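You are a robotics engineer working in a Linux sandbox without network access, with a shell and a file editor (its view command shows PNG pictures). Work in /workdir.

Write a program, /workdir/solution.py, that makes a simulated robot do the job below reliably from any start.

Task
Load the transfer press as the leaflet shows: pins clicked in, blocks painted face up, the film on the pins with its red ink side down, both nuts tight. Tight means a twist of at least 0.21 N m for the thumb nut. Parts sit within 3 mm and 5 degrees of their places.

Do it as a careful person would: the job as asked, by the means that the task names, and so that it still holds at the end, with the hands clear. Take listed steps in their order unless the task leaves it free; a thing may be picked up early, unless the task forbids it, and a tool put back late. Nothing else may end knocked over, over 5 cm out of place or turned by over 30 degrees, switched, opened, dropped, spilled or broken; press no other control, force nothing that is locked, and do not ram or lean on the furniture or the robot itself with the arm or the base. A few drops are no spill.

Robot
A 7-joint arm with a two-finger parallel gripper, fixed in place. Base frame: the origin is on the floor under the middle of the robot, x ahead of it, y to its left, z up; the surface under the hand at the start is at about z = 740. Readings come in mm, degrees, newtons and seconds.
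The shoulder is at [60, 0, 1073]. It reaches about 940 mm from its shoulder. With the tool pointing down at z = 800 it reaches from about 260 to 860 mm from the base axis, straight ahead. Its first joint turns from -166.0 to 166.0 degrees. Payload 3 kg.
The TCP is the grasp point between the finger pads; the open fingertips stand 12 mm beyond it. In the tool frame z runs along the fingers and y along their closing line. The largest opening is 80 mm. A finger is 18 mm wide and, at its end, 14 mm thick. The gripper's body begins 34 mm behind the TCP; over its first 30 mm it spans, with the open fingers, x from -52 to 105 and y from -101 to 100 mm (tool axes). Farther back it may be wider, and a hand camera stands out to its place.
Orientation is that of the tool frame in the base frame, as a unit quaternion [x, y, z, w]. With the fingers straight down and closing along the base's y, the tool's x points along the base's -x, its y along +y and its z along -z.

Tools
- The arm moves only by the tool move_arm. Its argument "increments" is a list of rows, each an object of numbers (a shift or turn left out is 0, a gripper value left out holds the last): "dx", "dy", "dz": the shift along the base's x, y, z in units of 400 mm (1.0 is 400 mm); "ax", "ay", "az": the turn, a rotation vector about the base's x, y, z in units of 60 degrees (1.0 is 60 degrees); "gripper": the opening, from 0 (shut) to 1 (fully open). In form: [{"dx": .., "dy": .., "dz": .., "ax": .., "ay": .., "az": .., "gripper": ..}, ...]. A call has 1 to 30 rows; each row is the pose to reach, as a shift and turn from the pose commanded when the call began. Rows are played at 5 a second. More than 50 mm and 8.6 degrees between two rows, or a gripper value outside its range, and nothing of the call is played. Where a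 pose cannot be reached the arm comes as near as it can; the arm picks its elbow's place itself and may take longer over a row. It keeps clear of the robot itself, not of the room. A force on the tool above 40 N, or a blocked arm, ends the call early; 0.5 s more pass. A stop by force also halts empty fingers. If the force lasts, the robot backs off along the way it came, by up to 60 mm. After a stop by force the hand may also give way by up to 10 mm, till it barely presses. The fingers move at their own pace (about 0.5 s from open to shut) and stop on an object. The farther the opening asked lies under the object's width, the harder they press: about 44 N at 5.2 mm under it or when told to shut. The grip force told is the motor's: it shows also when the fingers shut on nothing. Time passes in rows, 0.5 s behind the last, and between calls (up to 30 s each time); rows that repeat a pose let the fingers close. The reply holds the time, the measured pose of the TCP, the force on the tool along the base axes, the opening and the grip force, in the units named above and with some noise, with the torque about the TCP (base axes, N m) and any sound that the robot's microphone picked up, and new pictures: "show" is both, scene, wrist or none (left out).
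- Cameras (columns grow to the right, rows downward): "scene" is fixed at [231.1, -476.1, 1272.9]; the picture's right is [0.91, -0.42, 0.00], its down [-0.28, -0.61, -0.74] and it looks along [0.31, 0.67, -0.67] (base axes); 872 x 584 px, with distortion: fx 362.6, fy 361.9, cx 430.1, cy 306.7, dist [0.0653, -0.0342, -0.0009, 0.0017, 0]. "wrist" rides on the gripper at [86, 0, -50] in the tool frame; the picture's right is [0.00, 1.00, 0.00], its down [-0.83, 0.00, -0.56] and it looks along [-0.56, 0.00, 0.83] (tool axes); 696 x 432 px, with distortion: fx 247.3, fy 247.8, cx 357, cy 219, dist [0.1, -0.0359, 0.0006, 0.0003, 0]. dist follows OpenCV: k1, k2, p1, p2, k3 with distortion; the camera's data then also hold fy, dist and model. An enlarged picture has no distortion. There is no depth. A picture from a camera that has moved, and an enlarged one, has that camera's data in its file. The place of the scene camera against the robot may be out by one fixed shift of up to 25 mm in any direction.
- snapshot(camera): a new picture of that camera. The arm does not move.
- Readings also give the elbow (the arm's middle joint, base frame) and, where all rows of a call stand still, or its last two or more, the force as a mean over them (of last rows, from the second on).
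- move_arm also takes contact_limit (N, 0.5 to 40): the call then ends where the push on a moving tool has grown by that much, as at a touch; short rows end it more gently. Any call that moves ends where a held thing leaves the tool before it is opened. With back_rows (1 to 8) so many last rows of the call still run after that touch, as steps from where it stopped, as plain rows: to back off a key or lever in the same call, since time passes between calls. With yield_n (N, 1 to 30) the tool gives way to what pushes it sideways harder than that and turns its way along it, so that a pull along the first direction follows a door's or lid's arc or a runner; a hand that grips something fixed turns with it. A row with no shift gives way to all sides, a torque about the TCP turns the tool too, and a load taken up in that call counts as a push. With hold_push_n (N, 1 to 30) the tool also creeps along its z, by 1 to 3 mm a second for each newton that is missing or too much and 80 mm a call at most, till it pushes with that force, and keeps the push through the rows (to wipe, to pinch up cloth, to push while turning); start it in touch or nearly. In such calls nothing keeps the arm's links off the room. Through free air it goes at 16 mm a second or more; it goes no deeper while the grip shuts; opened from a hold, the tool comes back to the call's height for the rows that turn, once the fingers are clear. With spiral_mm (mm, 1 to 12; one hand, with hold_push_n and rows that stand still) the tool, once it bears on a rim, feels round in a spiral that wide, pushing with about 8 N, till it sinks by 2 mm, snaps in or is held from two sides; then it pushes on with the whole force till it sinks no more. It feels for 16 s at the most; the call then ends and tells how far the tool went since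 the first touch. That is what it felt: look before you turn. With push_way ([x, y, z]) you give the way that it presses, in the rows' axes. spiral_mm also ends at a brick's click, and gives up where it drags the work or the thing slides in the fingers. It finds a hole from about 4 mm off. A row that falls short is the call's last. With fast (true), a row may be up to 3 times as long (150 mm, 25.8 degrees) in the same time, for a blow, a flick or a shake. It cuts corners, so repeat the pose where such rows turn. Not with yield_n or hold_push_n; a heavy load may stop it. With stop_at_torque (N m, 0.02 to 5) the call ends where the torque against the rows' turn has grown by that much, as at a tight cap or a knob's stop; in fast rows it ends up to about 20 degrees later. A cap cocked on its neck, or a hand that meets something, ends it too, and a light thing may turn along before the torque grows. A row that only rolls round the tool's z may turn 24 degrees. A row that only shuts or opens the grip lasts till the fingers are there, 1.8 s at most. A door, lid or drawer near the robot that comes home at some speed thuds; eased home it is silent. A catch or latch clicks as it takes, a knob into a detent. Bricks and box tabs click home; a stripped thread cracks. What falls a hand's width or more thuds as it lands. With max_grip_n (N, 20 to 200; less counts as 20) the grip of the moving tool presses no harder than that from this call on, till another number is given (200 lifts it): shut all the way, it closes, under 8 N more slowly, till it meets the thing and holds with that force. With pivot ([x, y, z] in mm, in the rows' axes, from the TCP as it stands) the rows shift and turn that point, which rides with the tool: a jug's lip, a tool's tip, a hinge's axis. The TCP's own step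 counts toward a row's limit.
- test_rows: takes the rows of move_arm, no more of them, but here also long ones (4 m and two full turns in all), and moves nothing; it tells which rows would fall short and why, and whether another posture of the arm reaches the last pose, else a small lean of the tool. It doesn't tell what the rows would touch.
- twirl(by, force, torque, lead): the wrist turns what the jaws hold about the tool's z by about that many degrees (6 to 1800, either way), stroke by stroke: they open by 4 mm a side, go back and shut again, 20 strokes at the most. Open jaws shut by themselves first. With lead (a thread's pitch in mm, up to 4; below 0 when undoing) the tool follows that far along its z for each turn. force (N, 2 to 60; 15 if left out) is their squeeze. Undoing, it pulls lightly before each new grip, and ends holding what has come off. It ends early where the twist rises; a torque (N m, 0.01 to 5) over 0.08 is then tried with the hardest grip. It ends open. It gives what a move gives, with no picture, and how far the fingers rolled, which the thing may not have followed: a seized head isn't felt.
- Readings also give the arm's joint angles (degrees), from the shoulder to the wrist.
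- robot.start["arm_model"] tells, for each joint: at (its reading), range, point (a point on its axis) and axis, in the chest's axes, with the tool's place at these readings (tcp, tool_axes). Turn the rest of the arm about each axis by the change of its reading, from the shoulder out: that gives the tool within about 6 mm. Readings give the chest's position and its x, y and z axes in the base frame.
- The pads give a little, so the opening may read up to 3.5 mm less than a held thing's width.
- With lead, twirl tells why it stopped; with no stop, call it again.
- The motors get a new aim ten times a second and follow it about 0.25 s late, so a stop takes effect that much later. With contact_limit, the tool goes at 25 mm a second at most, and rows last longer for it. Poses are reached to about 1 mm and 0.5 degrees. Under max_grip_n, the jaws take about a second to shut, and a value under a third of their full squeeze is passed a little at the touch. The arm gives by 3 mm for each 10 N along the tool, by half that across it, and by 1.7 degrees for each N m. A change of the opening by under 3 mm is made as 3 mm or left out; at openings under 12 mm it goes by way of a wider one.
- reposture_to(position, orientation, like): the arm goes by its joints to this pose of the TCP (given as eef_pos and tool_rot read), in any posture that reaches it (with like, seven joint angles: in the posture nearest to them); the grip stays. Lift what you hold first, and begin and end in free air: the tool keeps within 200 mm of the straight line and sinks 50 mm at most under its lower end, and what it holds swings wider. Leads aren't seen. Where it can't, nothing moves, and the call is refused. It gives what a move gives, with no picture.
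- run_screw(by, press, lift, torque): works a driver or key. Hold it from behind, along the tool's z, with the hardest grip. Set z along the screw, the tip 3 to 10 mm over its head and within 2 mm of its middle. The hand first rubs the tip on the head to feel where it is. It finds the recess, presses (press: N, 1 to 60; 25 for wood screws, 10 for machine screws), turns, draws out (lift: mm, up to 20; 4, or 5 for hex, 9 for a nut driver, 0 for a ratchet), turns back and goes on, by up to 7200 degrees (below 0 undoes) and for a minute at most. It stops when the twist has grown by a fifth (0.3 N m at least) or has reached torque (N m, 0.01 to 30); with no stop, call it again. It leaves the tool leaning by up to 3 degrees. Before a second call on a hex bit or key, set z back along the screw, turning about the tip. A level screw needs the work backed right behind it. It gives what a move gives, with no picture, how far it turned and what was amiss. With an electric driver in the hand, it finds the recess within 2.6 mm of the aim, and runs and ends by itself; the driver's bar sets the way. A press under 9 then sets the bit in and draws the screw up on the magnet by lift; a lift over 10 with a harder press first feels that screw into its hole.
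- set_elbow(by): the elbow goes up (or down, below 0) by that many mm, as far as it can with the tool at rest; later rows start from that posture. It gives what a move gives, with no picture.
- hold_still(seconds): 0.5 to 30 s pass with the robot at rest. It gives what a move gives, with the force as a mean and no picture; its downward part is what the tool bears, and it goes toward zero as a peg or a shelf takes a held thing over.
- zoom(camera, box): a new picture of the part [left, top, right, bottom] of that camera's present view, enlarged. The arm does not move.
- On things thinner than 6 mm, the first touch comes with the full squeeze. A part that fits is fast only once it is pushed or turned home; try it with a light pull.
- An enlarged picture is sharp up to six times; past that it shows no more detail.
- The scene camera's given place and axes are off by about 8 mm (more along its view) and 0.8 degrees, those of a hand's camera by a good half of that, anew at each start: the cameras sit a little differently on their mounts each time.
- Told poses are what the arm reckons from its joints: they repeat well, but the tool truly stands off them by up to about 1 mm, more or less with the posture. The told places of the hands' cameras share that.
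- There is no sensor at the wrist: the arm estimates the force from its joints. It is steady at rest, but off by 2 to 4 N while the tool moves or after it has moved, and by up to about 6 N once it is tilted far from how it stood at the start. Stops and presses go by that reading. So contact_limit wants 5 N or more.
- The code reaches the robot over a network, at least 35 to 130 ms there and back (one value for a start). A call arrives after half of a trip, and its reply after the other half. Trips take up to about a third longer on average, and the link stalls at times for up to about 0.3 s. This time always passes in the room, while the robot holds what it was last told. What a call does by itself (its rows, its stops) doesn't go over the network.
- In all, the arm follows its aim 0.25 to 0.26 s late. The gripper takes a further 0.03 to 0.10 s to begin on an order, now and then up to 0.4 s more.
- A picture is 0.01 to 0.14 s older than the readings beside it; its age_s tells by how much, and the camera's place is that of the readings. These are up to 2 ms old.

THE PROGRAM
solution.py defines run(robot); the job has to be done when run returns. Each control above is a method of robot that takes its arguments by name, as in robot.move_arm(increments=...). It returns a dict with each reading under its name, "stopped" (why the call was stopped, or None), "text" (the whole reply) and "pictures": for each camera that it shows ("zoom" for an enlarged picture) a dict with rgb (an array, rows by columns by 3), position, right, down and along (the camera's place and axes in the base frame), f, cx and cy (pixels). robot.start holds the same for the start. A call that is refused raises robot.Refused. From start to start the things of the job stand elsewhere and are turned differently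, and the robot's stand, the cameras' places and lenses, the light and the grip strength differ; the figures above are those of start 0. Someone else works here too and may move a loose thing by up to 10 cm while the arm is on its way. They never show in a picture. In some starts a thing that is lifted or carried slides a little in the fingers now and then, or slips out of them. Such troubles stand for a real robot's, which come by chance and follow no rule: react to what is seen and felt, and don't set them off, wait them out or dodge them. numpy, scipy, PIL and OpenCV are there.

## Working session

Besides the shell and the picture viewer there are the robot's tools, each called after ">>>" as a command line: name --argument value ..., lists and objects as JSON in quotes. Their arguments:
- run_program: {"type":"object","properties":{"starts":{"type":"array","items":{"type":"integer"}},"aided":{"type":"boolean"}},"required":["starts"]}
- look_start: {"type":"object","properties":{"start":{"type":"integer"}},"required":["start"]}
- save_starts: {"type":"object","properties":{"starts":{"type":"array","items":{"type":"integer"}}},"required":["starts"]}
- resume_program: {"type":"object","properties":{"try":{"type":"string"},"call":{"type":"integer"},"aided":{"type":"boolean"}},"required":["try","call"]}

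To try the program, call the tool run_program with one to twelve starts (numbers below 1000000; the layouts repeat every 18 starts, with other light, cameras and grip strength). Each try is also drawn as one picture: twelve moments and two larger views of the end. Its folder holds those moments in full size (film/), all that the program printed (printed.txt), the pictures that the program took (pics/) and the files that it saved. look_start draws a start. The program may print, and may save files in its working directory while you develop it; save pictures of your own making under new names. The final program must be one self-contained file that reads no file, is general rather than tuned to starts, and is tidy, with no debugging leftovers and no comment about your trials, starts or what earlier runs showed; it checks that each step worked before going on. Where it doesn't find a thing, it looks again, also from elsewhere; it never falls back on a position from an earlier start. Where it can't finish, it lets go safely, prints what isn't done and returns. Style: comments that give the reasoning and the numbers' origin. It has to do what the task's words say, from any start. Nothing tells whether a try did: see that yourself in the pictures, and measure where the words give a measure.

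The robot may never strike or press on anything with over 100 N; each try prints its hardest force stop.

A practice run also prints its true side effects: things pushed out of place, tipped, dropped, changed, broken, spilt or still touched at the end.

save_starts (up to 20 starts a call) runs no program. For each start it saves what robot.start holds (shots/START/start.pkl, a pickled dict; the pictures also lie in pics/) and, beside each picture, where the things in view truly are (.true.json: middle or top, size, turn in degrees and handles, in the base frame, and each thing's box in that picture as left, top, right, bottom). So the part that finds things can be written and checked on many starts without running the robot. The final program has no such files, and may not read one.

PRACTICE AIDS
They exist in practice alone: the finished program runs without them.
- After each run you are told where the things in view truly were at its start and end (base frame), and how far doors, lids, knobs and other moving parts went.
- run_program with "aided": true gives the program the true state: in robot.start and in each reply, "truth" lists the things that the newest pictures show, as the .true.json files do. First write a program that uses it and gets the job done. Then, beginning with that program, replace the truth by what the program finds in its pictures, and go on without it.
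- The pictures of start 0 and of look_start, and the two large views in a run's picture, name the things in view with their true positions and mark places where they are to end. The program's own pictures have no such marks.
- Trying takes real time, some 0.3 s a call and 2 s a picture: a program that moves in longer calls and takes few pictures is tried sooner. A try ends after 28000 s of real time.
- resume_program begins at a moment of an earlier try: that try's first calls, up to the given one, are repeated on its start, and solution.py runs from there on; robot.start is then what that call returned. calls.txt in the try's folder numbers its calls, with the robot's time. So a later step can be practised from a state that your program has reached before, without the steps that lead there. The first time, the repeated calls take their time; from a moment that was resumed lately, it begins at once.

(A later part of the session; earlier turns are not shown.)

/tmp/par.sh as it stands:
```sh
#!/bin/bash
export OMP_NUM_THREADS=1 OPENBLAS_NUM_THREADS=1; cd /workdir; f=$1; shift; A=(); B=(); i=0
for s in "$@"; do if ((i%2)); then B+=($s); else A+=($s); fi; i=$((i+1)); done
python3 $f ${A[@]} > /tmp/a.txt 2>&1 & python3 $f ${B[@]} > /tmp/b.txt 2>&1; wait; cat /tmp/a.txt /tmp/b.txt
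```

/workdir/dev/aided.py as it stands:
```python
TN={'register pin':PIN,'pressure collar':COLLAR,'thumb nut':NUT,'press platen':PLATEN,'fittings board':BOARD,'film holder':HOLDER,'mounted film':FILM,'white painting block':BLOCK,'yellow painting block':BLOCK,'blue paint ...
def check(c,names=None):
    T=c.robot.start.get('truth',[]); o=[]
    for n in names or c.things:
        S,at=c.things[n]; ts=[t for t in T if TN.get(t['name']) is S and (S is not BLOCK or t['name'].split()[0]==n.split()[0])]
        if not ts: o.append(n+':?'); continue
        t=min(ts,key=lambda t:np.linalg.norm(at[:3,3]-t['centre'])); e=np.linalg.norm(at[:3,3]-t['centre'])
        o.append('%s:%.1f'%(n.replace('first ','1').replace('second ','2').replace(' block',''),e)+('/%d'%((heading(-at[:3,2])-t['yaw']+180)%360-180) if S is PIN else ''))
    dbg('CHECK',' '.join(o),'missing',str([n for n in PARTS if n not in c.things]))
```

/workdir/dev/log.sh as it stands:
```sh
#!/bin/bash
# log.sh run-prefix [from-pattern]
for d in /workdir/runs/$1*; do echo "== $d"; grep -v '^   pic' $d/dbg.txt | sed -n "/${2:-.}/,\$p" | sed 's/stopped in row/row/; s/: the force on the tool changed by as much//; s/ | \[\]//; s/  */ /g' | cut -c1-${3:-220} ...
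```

>>> run_program --starts '[4,7,8,17]' --aided true

```text
start 4: the program ran to its end; ended at 240 s after 123 calls; force stops 0; side effects: none; picture: runs/025_start4/film.png
truly, at the start (base frame, mm): white painting block middle [613.0, 166.0, 749.0], turned -35.0 degrees; yellow painting block middle [678.0, 132.0, 749.0], turned -39.0 degrees; blue painting block middle [566.0, 212.0, 749.0], turned -45.0 degrees; pressure collar middle [492.0, 354.0, 761.0], turned -121.0 degrees; pressure collar middle [528.0, 274.0, 745.0], turned 4.0 degrees; mounted film middle [531.0, 463.0, 823.0], turned -45.0 degrees; press platen middle [921.0, 43.0, 761.0], turned 30.0 degrees; register pin middle [348.0, 427.0, 747.0], turned 163.0 degrees; thumb nut middle [410.0, 478.0, 748.0], turned 65.0 degrees; register pin middle [614.0, 565.0, 747.0], turned 168.0 degrees; thumb nut middle [494.0, 214.0, 748.0], turned -79.0 degrees; fittings board middle [455.0, 356.0, 748.0], turned -45.0 degrees
truly, at the end (base frame, mm): white painting block middle [613.0, 166.0, 749.0], turned -35.0 degrees; yellow painting block middle [678.0, 132.0, 749.0], turned -39.0 degrees; blue painting block middle [566.0, 212.0, 749.0], turned -45.0 degrees; pressure collar middle [492.0, 354.0, 761.0], turned -121.0 degrees; pressure collar middle [528.0, 274.0, 745.0], turned 4.0 degrees; mounted film middle [531.0, 463.0, 823.0], turned -45.0 degrees; press platen middle [921.0, 43.0, 761.0], turned 30.0 degrees; register pin middle [348.0, 427.0, 747.0], turned 163.0 degrees; thumb nut middle [410.0, 478.0, 748.0], turned 65.0 degrees; register pin middle [614.0, 565.0, 747.0], turned 168.0 degrees; thumb nut middle [494.0, 214.0, 748.0], turned -79.0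 degrees; brown mailer left inner wall middle [948.0, -75.0, 741.0], turned to -0.0 degrees (shut 90.0, open 0.0); brown mailer left wall top middle [971.0, -97.0, 741.0], turned to -0.0 degrees (shut 90.0, open 0.0); transfer press middle [710.0, 257.0, 789.0], turned -45.0 degrees; brown mailer left outer wall middle [993.0, -120.0, 741.0], turned to -0.0 degrees (shut 90.0, open 0.0); leaflet middle [829.0, 376.0, 873.0], turned -45.0 degrees
truly, parts that move: brown mailer left inner wall turns from 90 (shut) to 0 (open) degrees: -0 at the start, -0 to -0 on the way, -0 at the end; brown mailer left wall top turns from 90 (shut) to 0 (open) degrees: -0 at the start, -0 to -0 on the way, -0 at the end; brown mailer left outer wall turns from 90 (shut) to 0 (open) degrees: -0 at the start, -0 to -0 on the way, -0 at the end; brown mailer left back ear turns from 90 (shut) to 0 (open) degrees: 0 at the start, 0 to 0 on the way, 0 at the end; brown mailer left front ear turns from 90 (shut) to 0 (open) degrees: -0 at the start, -0 to -0 on the way, -0 at the end

start 7: the program ran to its end; ended at 282 s after 135 calls; force stops 0; side effects: none; picture: runs/025_start7/film.png
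truly, at the start (base frame, mm): white painting block middle [585.0, 255.0, 749.0], turned -179.0 degrees; yellow painting block middle [490.0, 298.0, 749.0], turned 30.0 degrees; blue painting block middle [421.0, 433.0, 749.0], turned 121.0 degrees; pressure collar middle [471.0, 727.0, 745.0], turned 37.0 degrees; pressure collar middle [283.0, 562.0, 761.0], turned 42.0 degrees; mounted film middle [392.0, 662.0, 823.0], turned -45.0 degrees; press platen middle [794.0, 292.0, 761.0], turned 42.0 degrees; thumb nut middle [545.0, 347.0, 748.0], turned -156.0 degrees; register pin middle [475.0, 387.0, 747.0], turned 5.0 degrees; thumb nut middle [172.0, 600.0, 748.0], turned -49.0 degrees; fittings board middle [310.0, 547.0, 748.0], turned -53.0 degrees
truly, at the end (base frame, mm): white painting block middle [585.0, 255.0, 749.0], turned -179.0 degrees; yellow painting block middle [490.0, 298.0, 749.0], turned 30.0 degrees; blue painting block middle [421.0, 433.0, 749.0], turned 121.0 degrees; pressure collar middle [471.0, 727.0, 745.0], turned 37.0 degrees; pressure collar middle [313.0, 510.0, 761.0], turned 44.0 degrees; mounted film middle [392.0, 662.0, 823.0], turned -45.0 degrees; press platen middle [794.0, 292.0, 761.0], turned 42.0 degrees; thumb nut middle [545.0, 347.0, 748.0], turned -156.0 degrees; register pin middle [475.0, 387.0, 747.0], turned 5.0 degrees; thumb nut middle [172.0, 600.0, 748.0], turned -49.0 degrees; leaflet middle [687.0, 588.0, 873.0], turned -45.0 degrees; transfer press middle [569.0, 470.0, 789.0], turned -45.0 degrees; brown mailer left inner wall middle [807.0, 137.0, 741.0], turned to -0.0 degrees (shut 90.0, open 0.0); brown mailer left wall top middle [829.0, 115.0, 741.0], turned to -0.0 degrees (shut 90.0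, open 0.0); brown mailer left back ear middle [915.0, 141.0, 741.0], turned to 0.0 degrees (shut 90.0, open 0.0); brown mailer left outer wall middle [852.0, 92.0, 741.0], turned to -0.0 degrees (shut 90.0, open 0.0)
truly, parts that move: brown mailer left inner wall turns from 90 (shut) to 0 (open) degrees: -0 at the start, -0 to -0 on the way, -0 at the end; brown mailer left wall top turns from 90 (shut) to 0 (open) degrees: -0 at the start, -0 to -0 on the way, -0 at the end; brown mailer left outer wall turns from 90 (shut) to 0 (open) degrees: -0 at the start, -0 to -0 on the way, -0 at the end; brown mailer left back ear turns from 90 (shut) to 0 (open) degrees: 0 at the start, 0 to 0 on the way, 0 at the end; brown mailer left front ear turns from 90 (shut) to 0 (open) degrees: -0 at the start, -0 to -0 on the way, -0 at the end; brown mailer left lid wing turns from 90 (shut) to 0 (open) degrees: 0 at the start, 0 to 0 on the way, 0 at the end

start 8: the program ran to its end; ended at 195 s after 99 calls; force stops 0; side effects: none; picture: runs/025_start8/film.png
truly, at the start (base frame, mm): white painting block middle [318.0, 384.0, 749.0], turned -157.0 degrees; yellow painting block middle [482.0, 396.0, 749.0], turned 171.0 degrees; blue painting block middle [222.0, 377.0, 749.0], turned -178.0 degrees; pressure collar middle [-44.0, 443.0, 745.0], turned -71.0 degrees; pressure collar middle [181.0, 403.0, 745.0], turned 87.0 degrees; mounted film middle [48.0, 553.0, 823.0], turned 0.0 degrees; press platen middle [626.0, 637.0, 761.0], turned 78.0 degrees; register pin middle [190.0, 449.0, 747.0], turned -44.0 degrees; thumb nut middle [59.0, 377.0, 764.0], turned -74.0 degrees; register pin middle [51.0, 324.0, 747.0], turned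 31.0 degrees; thumb nut middle [270.0, 351.0, 748.0], turned -144.0 degrees; fittings board middle [70.0, 423.0, 748.0], turned 0.0 degrees; film holder middle [48.0, 550.0, 756.0], turned 0.0 degrees
truly, at the end (base frame, mm): white painting block middle [318.0, 384.0, 749.0], turned -157.0 degrees; yellow painting block middle [482.0, 396.0, 749.0], turned 171.0 degrees; blue painting block middle [222.0, 377.0, 749.0], turned -178.0 degrees; pressure collar middle [-44.0, 443.0, 745.0], turned -71.0 degrees; pressure collar middle [181.0, 403.0, 745.0], turned 87.0 degrees; mounted film middle [48.0, 553.0, 823.0], turned 0.0 degrees; press platen middle [626.0, 637.0, 761.0], turned 78.0 degrees; register pin middle [190.0, 449.0, 747.0], turned -44.0 degrees; thumb nut middle [59.0, 377.0, 764.0], turned -74.0 degrees; register pin middle [51.0, 324.0, 747.0], turned 31.0 degrees; thumb nut middle [270.0, 351.0, 748.0], turned -144.0 degrees; leaflet middle [320.0, 702.0, 873.0], turned 0.0 degrees; brown mailer left inner wall middle [724.0, 467.0, 741.0], turned to -0.0 degrees (shut 90.0, open 0.0); transfer press middle [320.0, 534.0, 789.0], turned 0.0 degrees; brown mailer left lid wing middle [807.0, 627.0, 741.0], turned to 0.0 degrees (shut 90.0, open 0.0); brown mailer left back ear middle [798.0, 546.0, 741.0], turned to 0.0 degrees (shut 90.0, open 0.0)
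truly, parts that move: brown mailer left inner wall turns from 90 (shut) to 0 (open) degrees: -0 at the start, -0 to -0 on the way, -0 at the end; brown mailer left wall top turns from 90 (shut) to 0 (open) degrees: -0 at the start, -0 to -0 on the way, -0 at the end; brown mailer left outer wall turns from 90 (shut) to 0 (open) degrees: -0 at the start, -0 to -0 on the way, -0 at the end; brown mailer left back ear turns from 90 (shut) to 0 (open) degrees: 0 at the start, 0 to 0 on the way, 0 at the end; brown mailer left lid wing turns from 90 (shut) to 0 (open) degrees: 0 at the start, 0 to 0 on the way, 0 at the end

start 17: the program ran to its end; ended at 231 s after 120 calls; force stops 0; side effects: none; picture: runs/025_start17/film.png
truly, at the start (base frame, mm): white painting block middle [566.0, 3.0, 749.0], turned 153.0 degrees; yellow painting block middle [472.0, 82.0, 749.0], turned 70.0 degrees; blue painting block middle [371.0, 158.0, 749.0], turned -66.0 degrees; pressure collar middle [429.0, 158.0, 745.0], turned 88.0 degrees; pressure collar middle [330.0, 216.0, 745.0], turned -110.0 degrees; mounted film middle [357.0, 427.0, 823.0], turned -45.0 degrees; press platen middle [792.0, 76.0, 761.0], turned 52.0 degrees; register pin middle [407.0, 495.0, 747.0], turned 157.0 degrees; thumb nut middle [312.0, 291.0, 764.0], turned -97.0 degrees; register pin middle [354.0, 261.0, 747.0], turned 6.0 degrees; thumb nut middle [238.0, 419.0, 755.0], turned -138.0 degrees; film holder middle [355.0, 425.0, 756.0], turned -45.0 degrees; fittings board middle [274.0, 326.0, 748.0], turned -48.0 degrees; leaflet middle [652.0, 341.0, 873.0], turned -45.0 degrees; transfer press middle [533.0, 222.0, 789.0], turned -45.0 degrees
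truly, at the end (base frame, mm): white painting block middle [566.0, 3.0, 749.0], turned 153.0 degrees; yellow painting block middle [472.0, 82.0, 749.0], turned 70.0 degrees; blue painting block middle [371.0, 158.0, 749.0], turned -66.0 degrees; pressure collar middle [429.0, 158.0, 745.0], turned 88.0 degrees; pressure collar middle [330.0, 216.0, 745.0], turned -110.0 degrees; mounted film middle [357.0, 427.0, 823.0], turned -45.0 degrees; press platen middle [792.0, 76.0, 761.0], turned 52.0 degrees; register pin middle [407.0, 495.0, 747.0], turned 157.0 degrees; thumb nut middle [312.0, 291.0, 764.0], turned -97.0 degrees; register pin middle [354.0, 261.0, 747.0], turned 6.0 degrees; thumb nut middle [238.0, 419.0, 755.0], turned -138.0 degrees; leaflet middle [652.0, 341.0, 873.0], turned -45.0 degrees; transfer press middle [533.0, 222.0, 789.0], turned -45.0 degrees; brown mailer left inner wall middle [772.0, -110.0, 741.0], turned to -0.0 degrees (shut 90.0, open 0.0); brown mailer left lid wing middle [943.0, -56.0, 741.0], turned to 0.0 degrees (shut 90.0, open 0.0); brown mailer left back ear middle [880.0, -107.0, 741.0], turned to 0.0 degrees (shut 90.0, open 0.0)
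truly, parts that move: brown mailer left inner wall turns from 90 (shut) to 0 (open) degrees: -0 at the start, -0 to -0 on the way, -0 at the end; brown mailer left wall top turns from 90 (shut) to 0 (open) degrees: -0 at the start, -0 to -0 on the way, -0 at the end; brown mailer left outer wall turns from 90 (shut) to 0 (open) degrees: -0 at the start, -0 to -0 on the way, -0 at the end; brown mailer left back ear turns from 90 (shut) to 0 (open) degrees: 0 at the start, 0 to 0 on the way, 0 at the end; brown mailer left lid wing turns from 90 (shut) to 0 (open) degrees: 0 at the start, 0 to 0 on the way, 0 at the end
```

```bash
cd /workdir; dev/log.sh 025 film 150 | grep -v "^lump\|^CHECKP" | sed 's/np.float64//; s/array//; s/, / /g'
```

```text
== /workdir/runs/025_start17
film 0.91 [-270.32 21.06 83.27 0.46 -0.01 1. -0.04]
holder 0.94 [-270.18 18.74 15.98 0.52 0. 0. 1. ] 89.33 20.56
hues [-0.2 0.23 -0.49]
inspect 1 0.65 ('NUT' ([-353.39 -67.69 15.58 -2.68 1.  -0.05 0. ]))
inspect 2 0.8 ('NUT' ([-348.67 -68.08 15.66 176.96 -1.  0.05 0. ]))
inspect 1 0.67 ('PIN' ([-155.  -99.08 6.97 -129.35 -0.63 -0.77 0. ]))
inspect 2 0.66 ('PIN' ([-155.1  -99.17 7.03 -129.27 -0.63 -0.77 0. ]))
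inspect 1 0.46 ('PIN' ([-281.88 105.94 7.  24.72 0.91 0.42 0. ]))
inspect 2 0.68 ('PIN' ([-281.28 104.77 7.07 22.34 0.92 0.38 0. ]))
CHECK platen:0.1 board:0.4 holder:0.8 film:0.7 white:0.7 blue:0.3 yellow:1.0 1collar:0.4 1nut:0.3 2collar:0.1 2nut:1.0 1pin:0.6/0 2pin:1.0/0 missing [
real 128.9
inspect 1 0.71 ('PIN' ([-155.09 -99.2  6.97 -129.34 -0.63 -0.77 0. ]))
inspect 2 0.67 ('PIN' ([-155.17 -99.3  7.04 -129.28 -0.63 -0.77 0. ]))
inspect 1 0.55 ('PIN' ([-281.21 104.83 6.99 22.35 0.92 0.38 0. ]))
inspect 2 0.65 ('PIN' ([-281.06 104.86 7.07 22.4  0.92 0.38 0. ]))
inspect 3 0.7 ('PIN' ([-281.16 104.8  7.11 22.46 0.92 0.38 0. ]))
inspect 1 0.77 ('NUT' ([-205.29 -106.39 23.85 41.89 0.  0.  1. ]))
inspect 2 0.78 ('NUT' ([-205.64 -106.55 23.96 41.89 0.  0.  1. ]))
inspect 1 0.8 ('COLLAR' ([ -29.01 -118.69 5.03 40.38 0.  0.  1. ]))
inspect 1 0.94 ('BLOCK' ([ 178.15 -131.74 8.9  -162.49 0.  0.  1. ]))
inspect 1 0.9 ('PLATEN' ([286.67 79.09 21.04 97.37 0.  0.  1. ]))
CHECK board:0.4 holder:0.8 film:0.7 blue:0.3 yellow:1.0 1collar:0.4 2nut:1.0 1pin:0.7/0 2pin:1.1/0 1nut:0.7 2collar:0.3 white:0.6 platen:0.4 missing [
real 165.26
== /workdir/runs/025_start4
film 0.9 [-272.62 18.99 82.99 0.22 -0. 1. -0.04]
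holder 0.94 [-272.61 16.63 15.98 0.14 0. 0. 1. ] 84.84 20.68
hues [-0.16 0.21 -0.7 ]
inspect 1 0.16 ('PIN' ([-124.  -207.49 7.  179.99 -1.  0.  0. ]))
inspect 2 0.14 ('PIN' ([-124.34 -205.96 7.  -179.68 -1.  -0.01 0. ]))
inspect 1 0.37 ('PIN' ([-287.16 153.36 7.  30.43 0.86 0.51 0. ]))
inspect 2 0.8 ('PIN' ([-285.31 150.73 6.9  33.  0.84 0.54 0. ]))
inspect 1 0 None
inspect 2 0 None
inspect 1 0.62 ('PIN' ([-375.77 -134.02 6.99 27.63 0.89 0.46 0. ]))
inspect 2 0.65 ('PIN' ([-375.51 -134.79 7.01 27.48 0.89 0.46 0. ]))
inspect 3 0.62 ('PIN' ([-375.65 -135.1  6.89 27.93 0.88 0.47 0. ]))
CHECK platen:0.8 board:1.0 holder:? film:0.4 white:1.2 blue:0.9 yellow:0.7 1collar:1.7 1nut:1.3 2collar:1.7 2nut:1.5 1pin:1.5/0 2pin:1.5/0 missing []
real 124.93
inspect 1 0.59 ('PIN' ([-286.01 152.16 7.  33.6  0.83 0.55 0. ]))
inspect 2 0.63 ('PIN' ([-285.62 150.67 6.88 33.31 0.84 0.55 0. ]))
inspect 3 0.7 ('PIN' ([-285.57 150.71 6.83 33.  0.84 0.54 0. ]))
inspect 1 0.64 ('PIN' ([-375.61 -133.96 7.  27.67 0.89 0.46 0. ]))
inspect 2 0.58 ('PIN' ([-375.95 -134.95 6.95 27.79 0.88 0.47 0. ]))
inspect 3 0.6 ('PIN' ([-375.97 -135.08 7.05 28.22 0.88 0.47 0. ]))
inspect 1 0.81 ('NUT' ([-122.14 -183.21 7.92 48.01 0.  0.  1. ]))
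inspect 1 0.84 ('COLLAR' ([-222.85 -85.99 21.03 48.01 0.  0.  1. ]))
inspect 1 0.93 ('BLOCK' ([ -3.91 -132.76 8.88 -169.6  0.  0.  1. ]))
inspect 1 0.93 ('PLATEN' ([300.95 -2.67 20.99 74.72 0.  0.  1. ]))
CHECK board:1.0 holder:? film:0.4 blue:0.9 yellow:0.7 1collar:1.7 2nut:1.5 1pin:1.3/0 2pin:1.3/0 1nut:0.9 2collar:0.6 white:1.1 platen:1.2 missing []
real 159.3
== /workdir/runs/025_start7
film 0.89 [-260.96 10.54 83.12 0.03 -0. 1. -0.04]
holder 0.92 [-260.95 8.12 15.98 -0.02 0. 0. 1. ] 73.17 18.5
hues [ 0.35 -0.71 -0.14]
inspect 1 0 None
inspect 2 0 None
inspect 1 0.5 ('PIN' ([ -9.17 -123.56 7.  50.51 0.64 0.77 0. ]))
inspect 2 0.56 ('PIN' ([ -7.84 -124.63 6.96 -129.76 -0.64 -0.77 0. ]))
inspect 3 0.6 ('PIN' ([ -7.82 -124.69 7.02 -129.52 -0.64 -0.77 0. ]))
inspect 1 0.76 ('PIN' ([-336.36 111.65 6.98 -14.49 0.97 -0.25 0. ]))
inspect 2 0.76 ('PIN' ([-336.36 111.65 6.98 -14.48 0.97 -0.25 0. ]))
CHECK platen:0.5 board:0.6 holder:? film:0.8 blue:0.3 yellow:0.8 white:0.9 1nut:0.7 2nut:0.0 1collar:0.8 2collar:0.1 1pin:0.4/0 2pin:404.5/115 missing
real 130.62
inspect 1 0.48 ('PIN' ([ -8.88 -123.79 7.  -129.69 -0.64 -0.77 0. ]))
inspect 2 0.57 ('PIN' ([ -7.75 -124.74 6.98 -129.73 -0.64 -0.77 0. ]))
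inspect 3 0.63 ('PIN' ([ -7.72 -124.74 7.02 -129.8  -0.64 -0.77 0. ]))
inspect 1 0.73 ('PIN' ([-336.62 111.77 6.98 -14.42 0.97 -0.25 0. ]))
inspect 2 0.73 ('PIN' ([-336.62 111.77 6.98 -14.42 0.97 -0.25 0. ]))
inspect 1 0.86 ('NUT' ([-372.91 -188.17 7.95 43.55 0.  0.  1. ]))
inspect 1 0.09 ('COLLAR' ([-284.32 -133.95 26.95 -10.46 0.56 -0.11 0.82]))
inspect 2 0.09 ('COLLAR' ([-272.78 -147.41 26.89 -74.97 0.12 -0.55 0.83]))
inspect 1 0.87 ('COLLAR' ([-208.97 -152.53 21.06 40.54 0.  0.  1. ]))
inspect 1 0.94 ('BLOCK' ([ 162.79 -139.69 8.89 45.49 0.  0.  1. ]))
inspect 1 0.92 ('PLATEN' ([285.07 33.89 21.03 87.43 0.  0.  1. ]))
CHECK board:0.6 holder:? film:0.8 blue:0.3 yellow:0.8 2nut:0.0 1collar:0.8 1pin:0.5/0 2pin:404.8/115 1nut:0.3 2collar:60.5 white:0.6 platen:0.5 missin
real 174.62
== /workdir/runs/025_start8
film 0.9 [-272.17 18.72 83.36 0.01 -0. 1. -0.04]
holder 0.91 [-272.06 16.46 15.99 0.13 0. 0. 1. ] 120.34 32.77
hues [ 0.31 -1.05 -0.03]
inspect 1 0.78 ('PIN' ([-130.79 -84.53 7.  136.22 -0.72 0.69 0. ]))
inspect 1 0.64 ('PIN' ([-269.32 -209.61 6.98 121.05 -0.52 0.86 0. ]))
inspect 2 0.65 ('PIN' ([-269.43 -209.75 7.12 120.6  -0.51 0.86 0. ]))
CHECK platen:0.6 board:0.1 holder:0.8 film:0.5 blue:0.9 yellow:0.8 white:0.7 1collar:0.3 2collar:0.5 1nut:0.3 2nut:1.0 1pin:0.7/0 2pin:0.5/-90 missing
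real 107.19
inspect 1 0.78 ('PIN' ([-130.83 -84.55 6.99 136.18 -0.72 0.69 0. ]))
inspect 1 0.64 ('PIN' ([-269.21 -209.72 6.98 121.05 -0.52 0.86 0. ]))
inspect 2 0.61 ('PIN' ([-269.53 -209.62 7.05 119.96 -0.5  0.87 0. ]))
inspect 3 0.72 ('PIN' ([-269.46 -209.78 7.35 120.69 -0.51 0.86 0. ]))
inspect 1 0.88 ('NUT' ([-261.07 -156.99 23.89 -4.48 0.  0.  1. ]))
inspect 1 0.76 ('COLLAR' ([-139.64 -130.66 4.99 4.51 0.  0.  1. ]))
inspect 2 0.85 ('COLLAR' ([-139.21 -130.81 5.07 1.51 0.  0.  1. ]))
inspect 1 0.95 ('BLOCK' ([ -1.84 -150.48 8.88 22.84 0.  0.  1. ]))
inspect 1 0.93 ('PLATEN' ([305.86 103.3  21.04 77.79 0.  0.  1. ]))
CHECK board:0.1 holder:0.8 film:0.5 blue:0.9 yellow:0.8 1collar:0.3 2nut:1.0 1pin:0.7/0 2pin:0.6/-90 1nut:0.5 2collar:0.5 white:0.7 platen:0.6 missing
real 142.78
```

```bash
cd /workdir
cat /tmp/p.py /tmp/top.py; cp /tmp/p.py /tmp/top.py /tmp/par.sh /tmp/d.py dev/
```

```text
exec(open('dev/load.py').read()); exec(open('dev/data.py').read()); exec(open('dev/exp.py').read())
import time
def dbg(*a): pass
class R: pass
def cell(s):
    r=R(); r.start=start_of(s); L=layout(s); c=Loader(r); c.press=L['press']; T=L['T']
    for k,S in (('board',BOARD),('holder',HOLDER),('platen',PLATEN),('white',BLOCK),('yellow',BLOCK),('blue',BLOCK),('nut',NUT),('collar',COLLAR)):
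        for i,t in enumerate(T.get(k,[])): c.things[k+(str(i) if S in (NUT,COLLAR) else '')]=(S,shift(*t['centre'])@turn(Z,t['yaw'])@turn(Y,-t['tilt'] if S in (NUT,COLLAR) and t['tilt']<170 else 0))
    t=T['film'][0]; c.things['film']=(FILM,shift(*t['centre'])@turn(Z,t['yaw'])@turn(X,-t['tilt']))
    for i,t in enumerate(T['pin']): c.things[f'pin{i}']=(PIN,shift(*t['centre'])@turn(Z,t['yaw'])@turn(Y,-90))
    return c
def desc(c,t):
    r=inv(c.press)@t; return '%d/%d'%(heading(-r[:3,0]),np.degrees(np.arcsin(r[2,0])))
if __name__=='__main__':
  for s in map(int,sys.argv[1:]):
    c=cell(s)
    for i in (0,1):
        n=f'pin{i}'; t0=time.time(); G=c.round_goals(*PIN_HOLES[i],49); at=c.things[n][1]
        p=c.plan(n,at,G); t1=time.time(); Rs=c.rests_for(n,G); t2=time.time(); p2=c.plan(n,at,Rs)
        print(s,n,p and p.cost,len(Rs),p2 and (round(p2.cost),round(p2.grip.cost),desc(c,p2.grip.tool),apply(inv(c.press),p2.goal[:3,3]).round(),desc(c,p2.goal@inv(p2.grip.hold))),'t %.1f %.1f %.1f'%(t1-t0,t2-t1,time.time()-t2))
        c.things[n]=(PIN,G[0][1])
__name__='x'; exec(open('/tmp/p.py').read())
def foot(im,T,solids,col):
    for t,h,r in solids.moved(T):
        pts=apply(t,[(i*h[0],j*h[1],k*h[2]) for i in(-1,1) for j in(-1,1) for k in(-1,1)]) if not r else apply(t,[(h[0]*np.cos(a),h[0]*np.sin(a),k*h[2]) for a in np.arange(0,6.28,.3) for k in(-1,1)])
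        cv2.polylines(im,[cv2.convexHull(np.int32(pts[:,:2]*(1,-1)*1.5*16+150*16))],True,col,1,cv2.LINE_AA,4)
def top(c,n,extra=None):
    im=np.full((300,300,3),255,'u1'); p=apply(inv(c.press),c.things[n][1][:3,3]); T=shift(*-p)@inv(c.press)
    foot(im,T,(PRESS.solids+ROOM).moved(c.press),(0,150,0))
    for k,(S,at) in c.things.items(): foot(im,T,S.solids.moved(at),(255,0,0) if k==n else (0,0,0))
    if extra is not None: foot(im,T,extra,(0,0,255))
    return im
if sys.argv[1:]:
  ims=[]
  for a in sys.argv[1:]:
    s,n=a.split(':'); c=cell(int(s)); at=c.things[n][1]
    p=c.plan(n,at,[(0, lay(PIN, spot @ turn(Z, yaw) @ turn(Y, 90), BENCH_Z)) for spot in c.free_spots(n) for yaw in range(0, 360, 30)])
    im=top(c,n,p and fingers(p.grip.opening).moved(p.grip.tool)); cv2.putText(im,a+(' %d'%p.cost if p else ' none'),(5,20),0,.6,(0,0,0)); ims.append(im)
  while len(ims)%4: ims.append(ims[0]*0)
  Image.fromarray(np.vstack([np.hstack(ims[i:i+4]) for i in range(0,len(ims),4)])).save('/tmp/top.png')
```

```bash
cd /workdir; python3 /tmp/top.py 3:pin0 3:pin1 9:pin0 13:pin0 13:pin1 17:pin0 17:pin1 12:pin0 12:pin1 7:pin1 16:pin0 16:pin1
```

```text
(no output)
```

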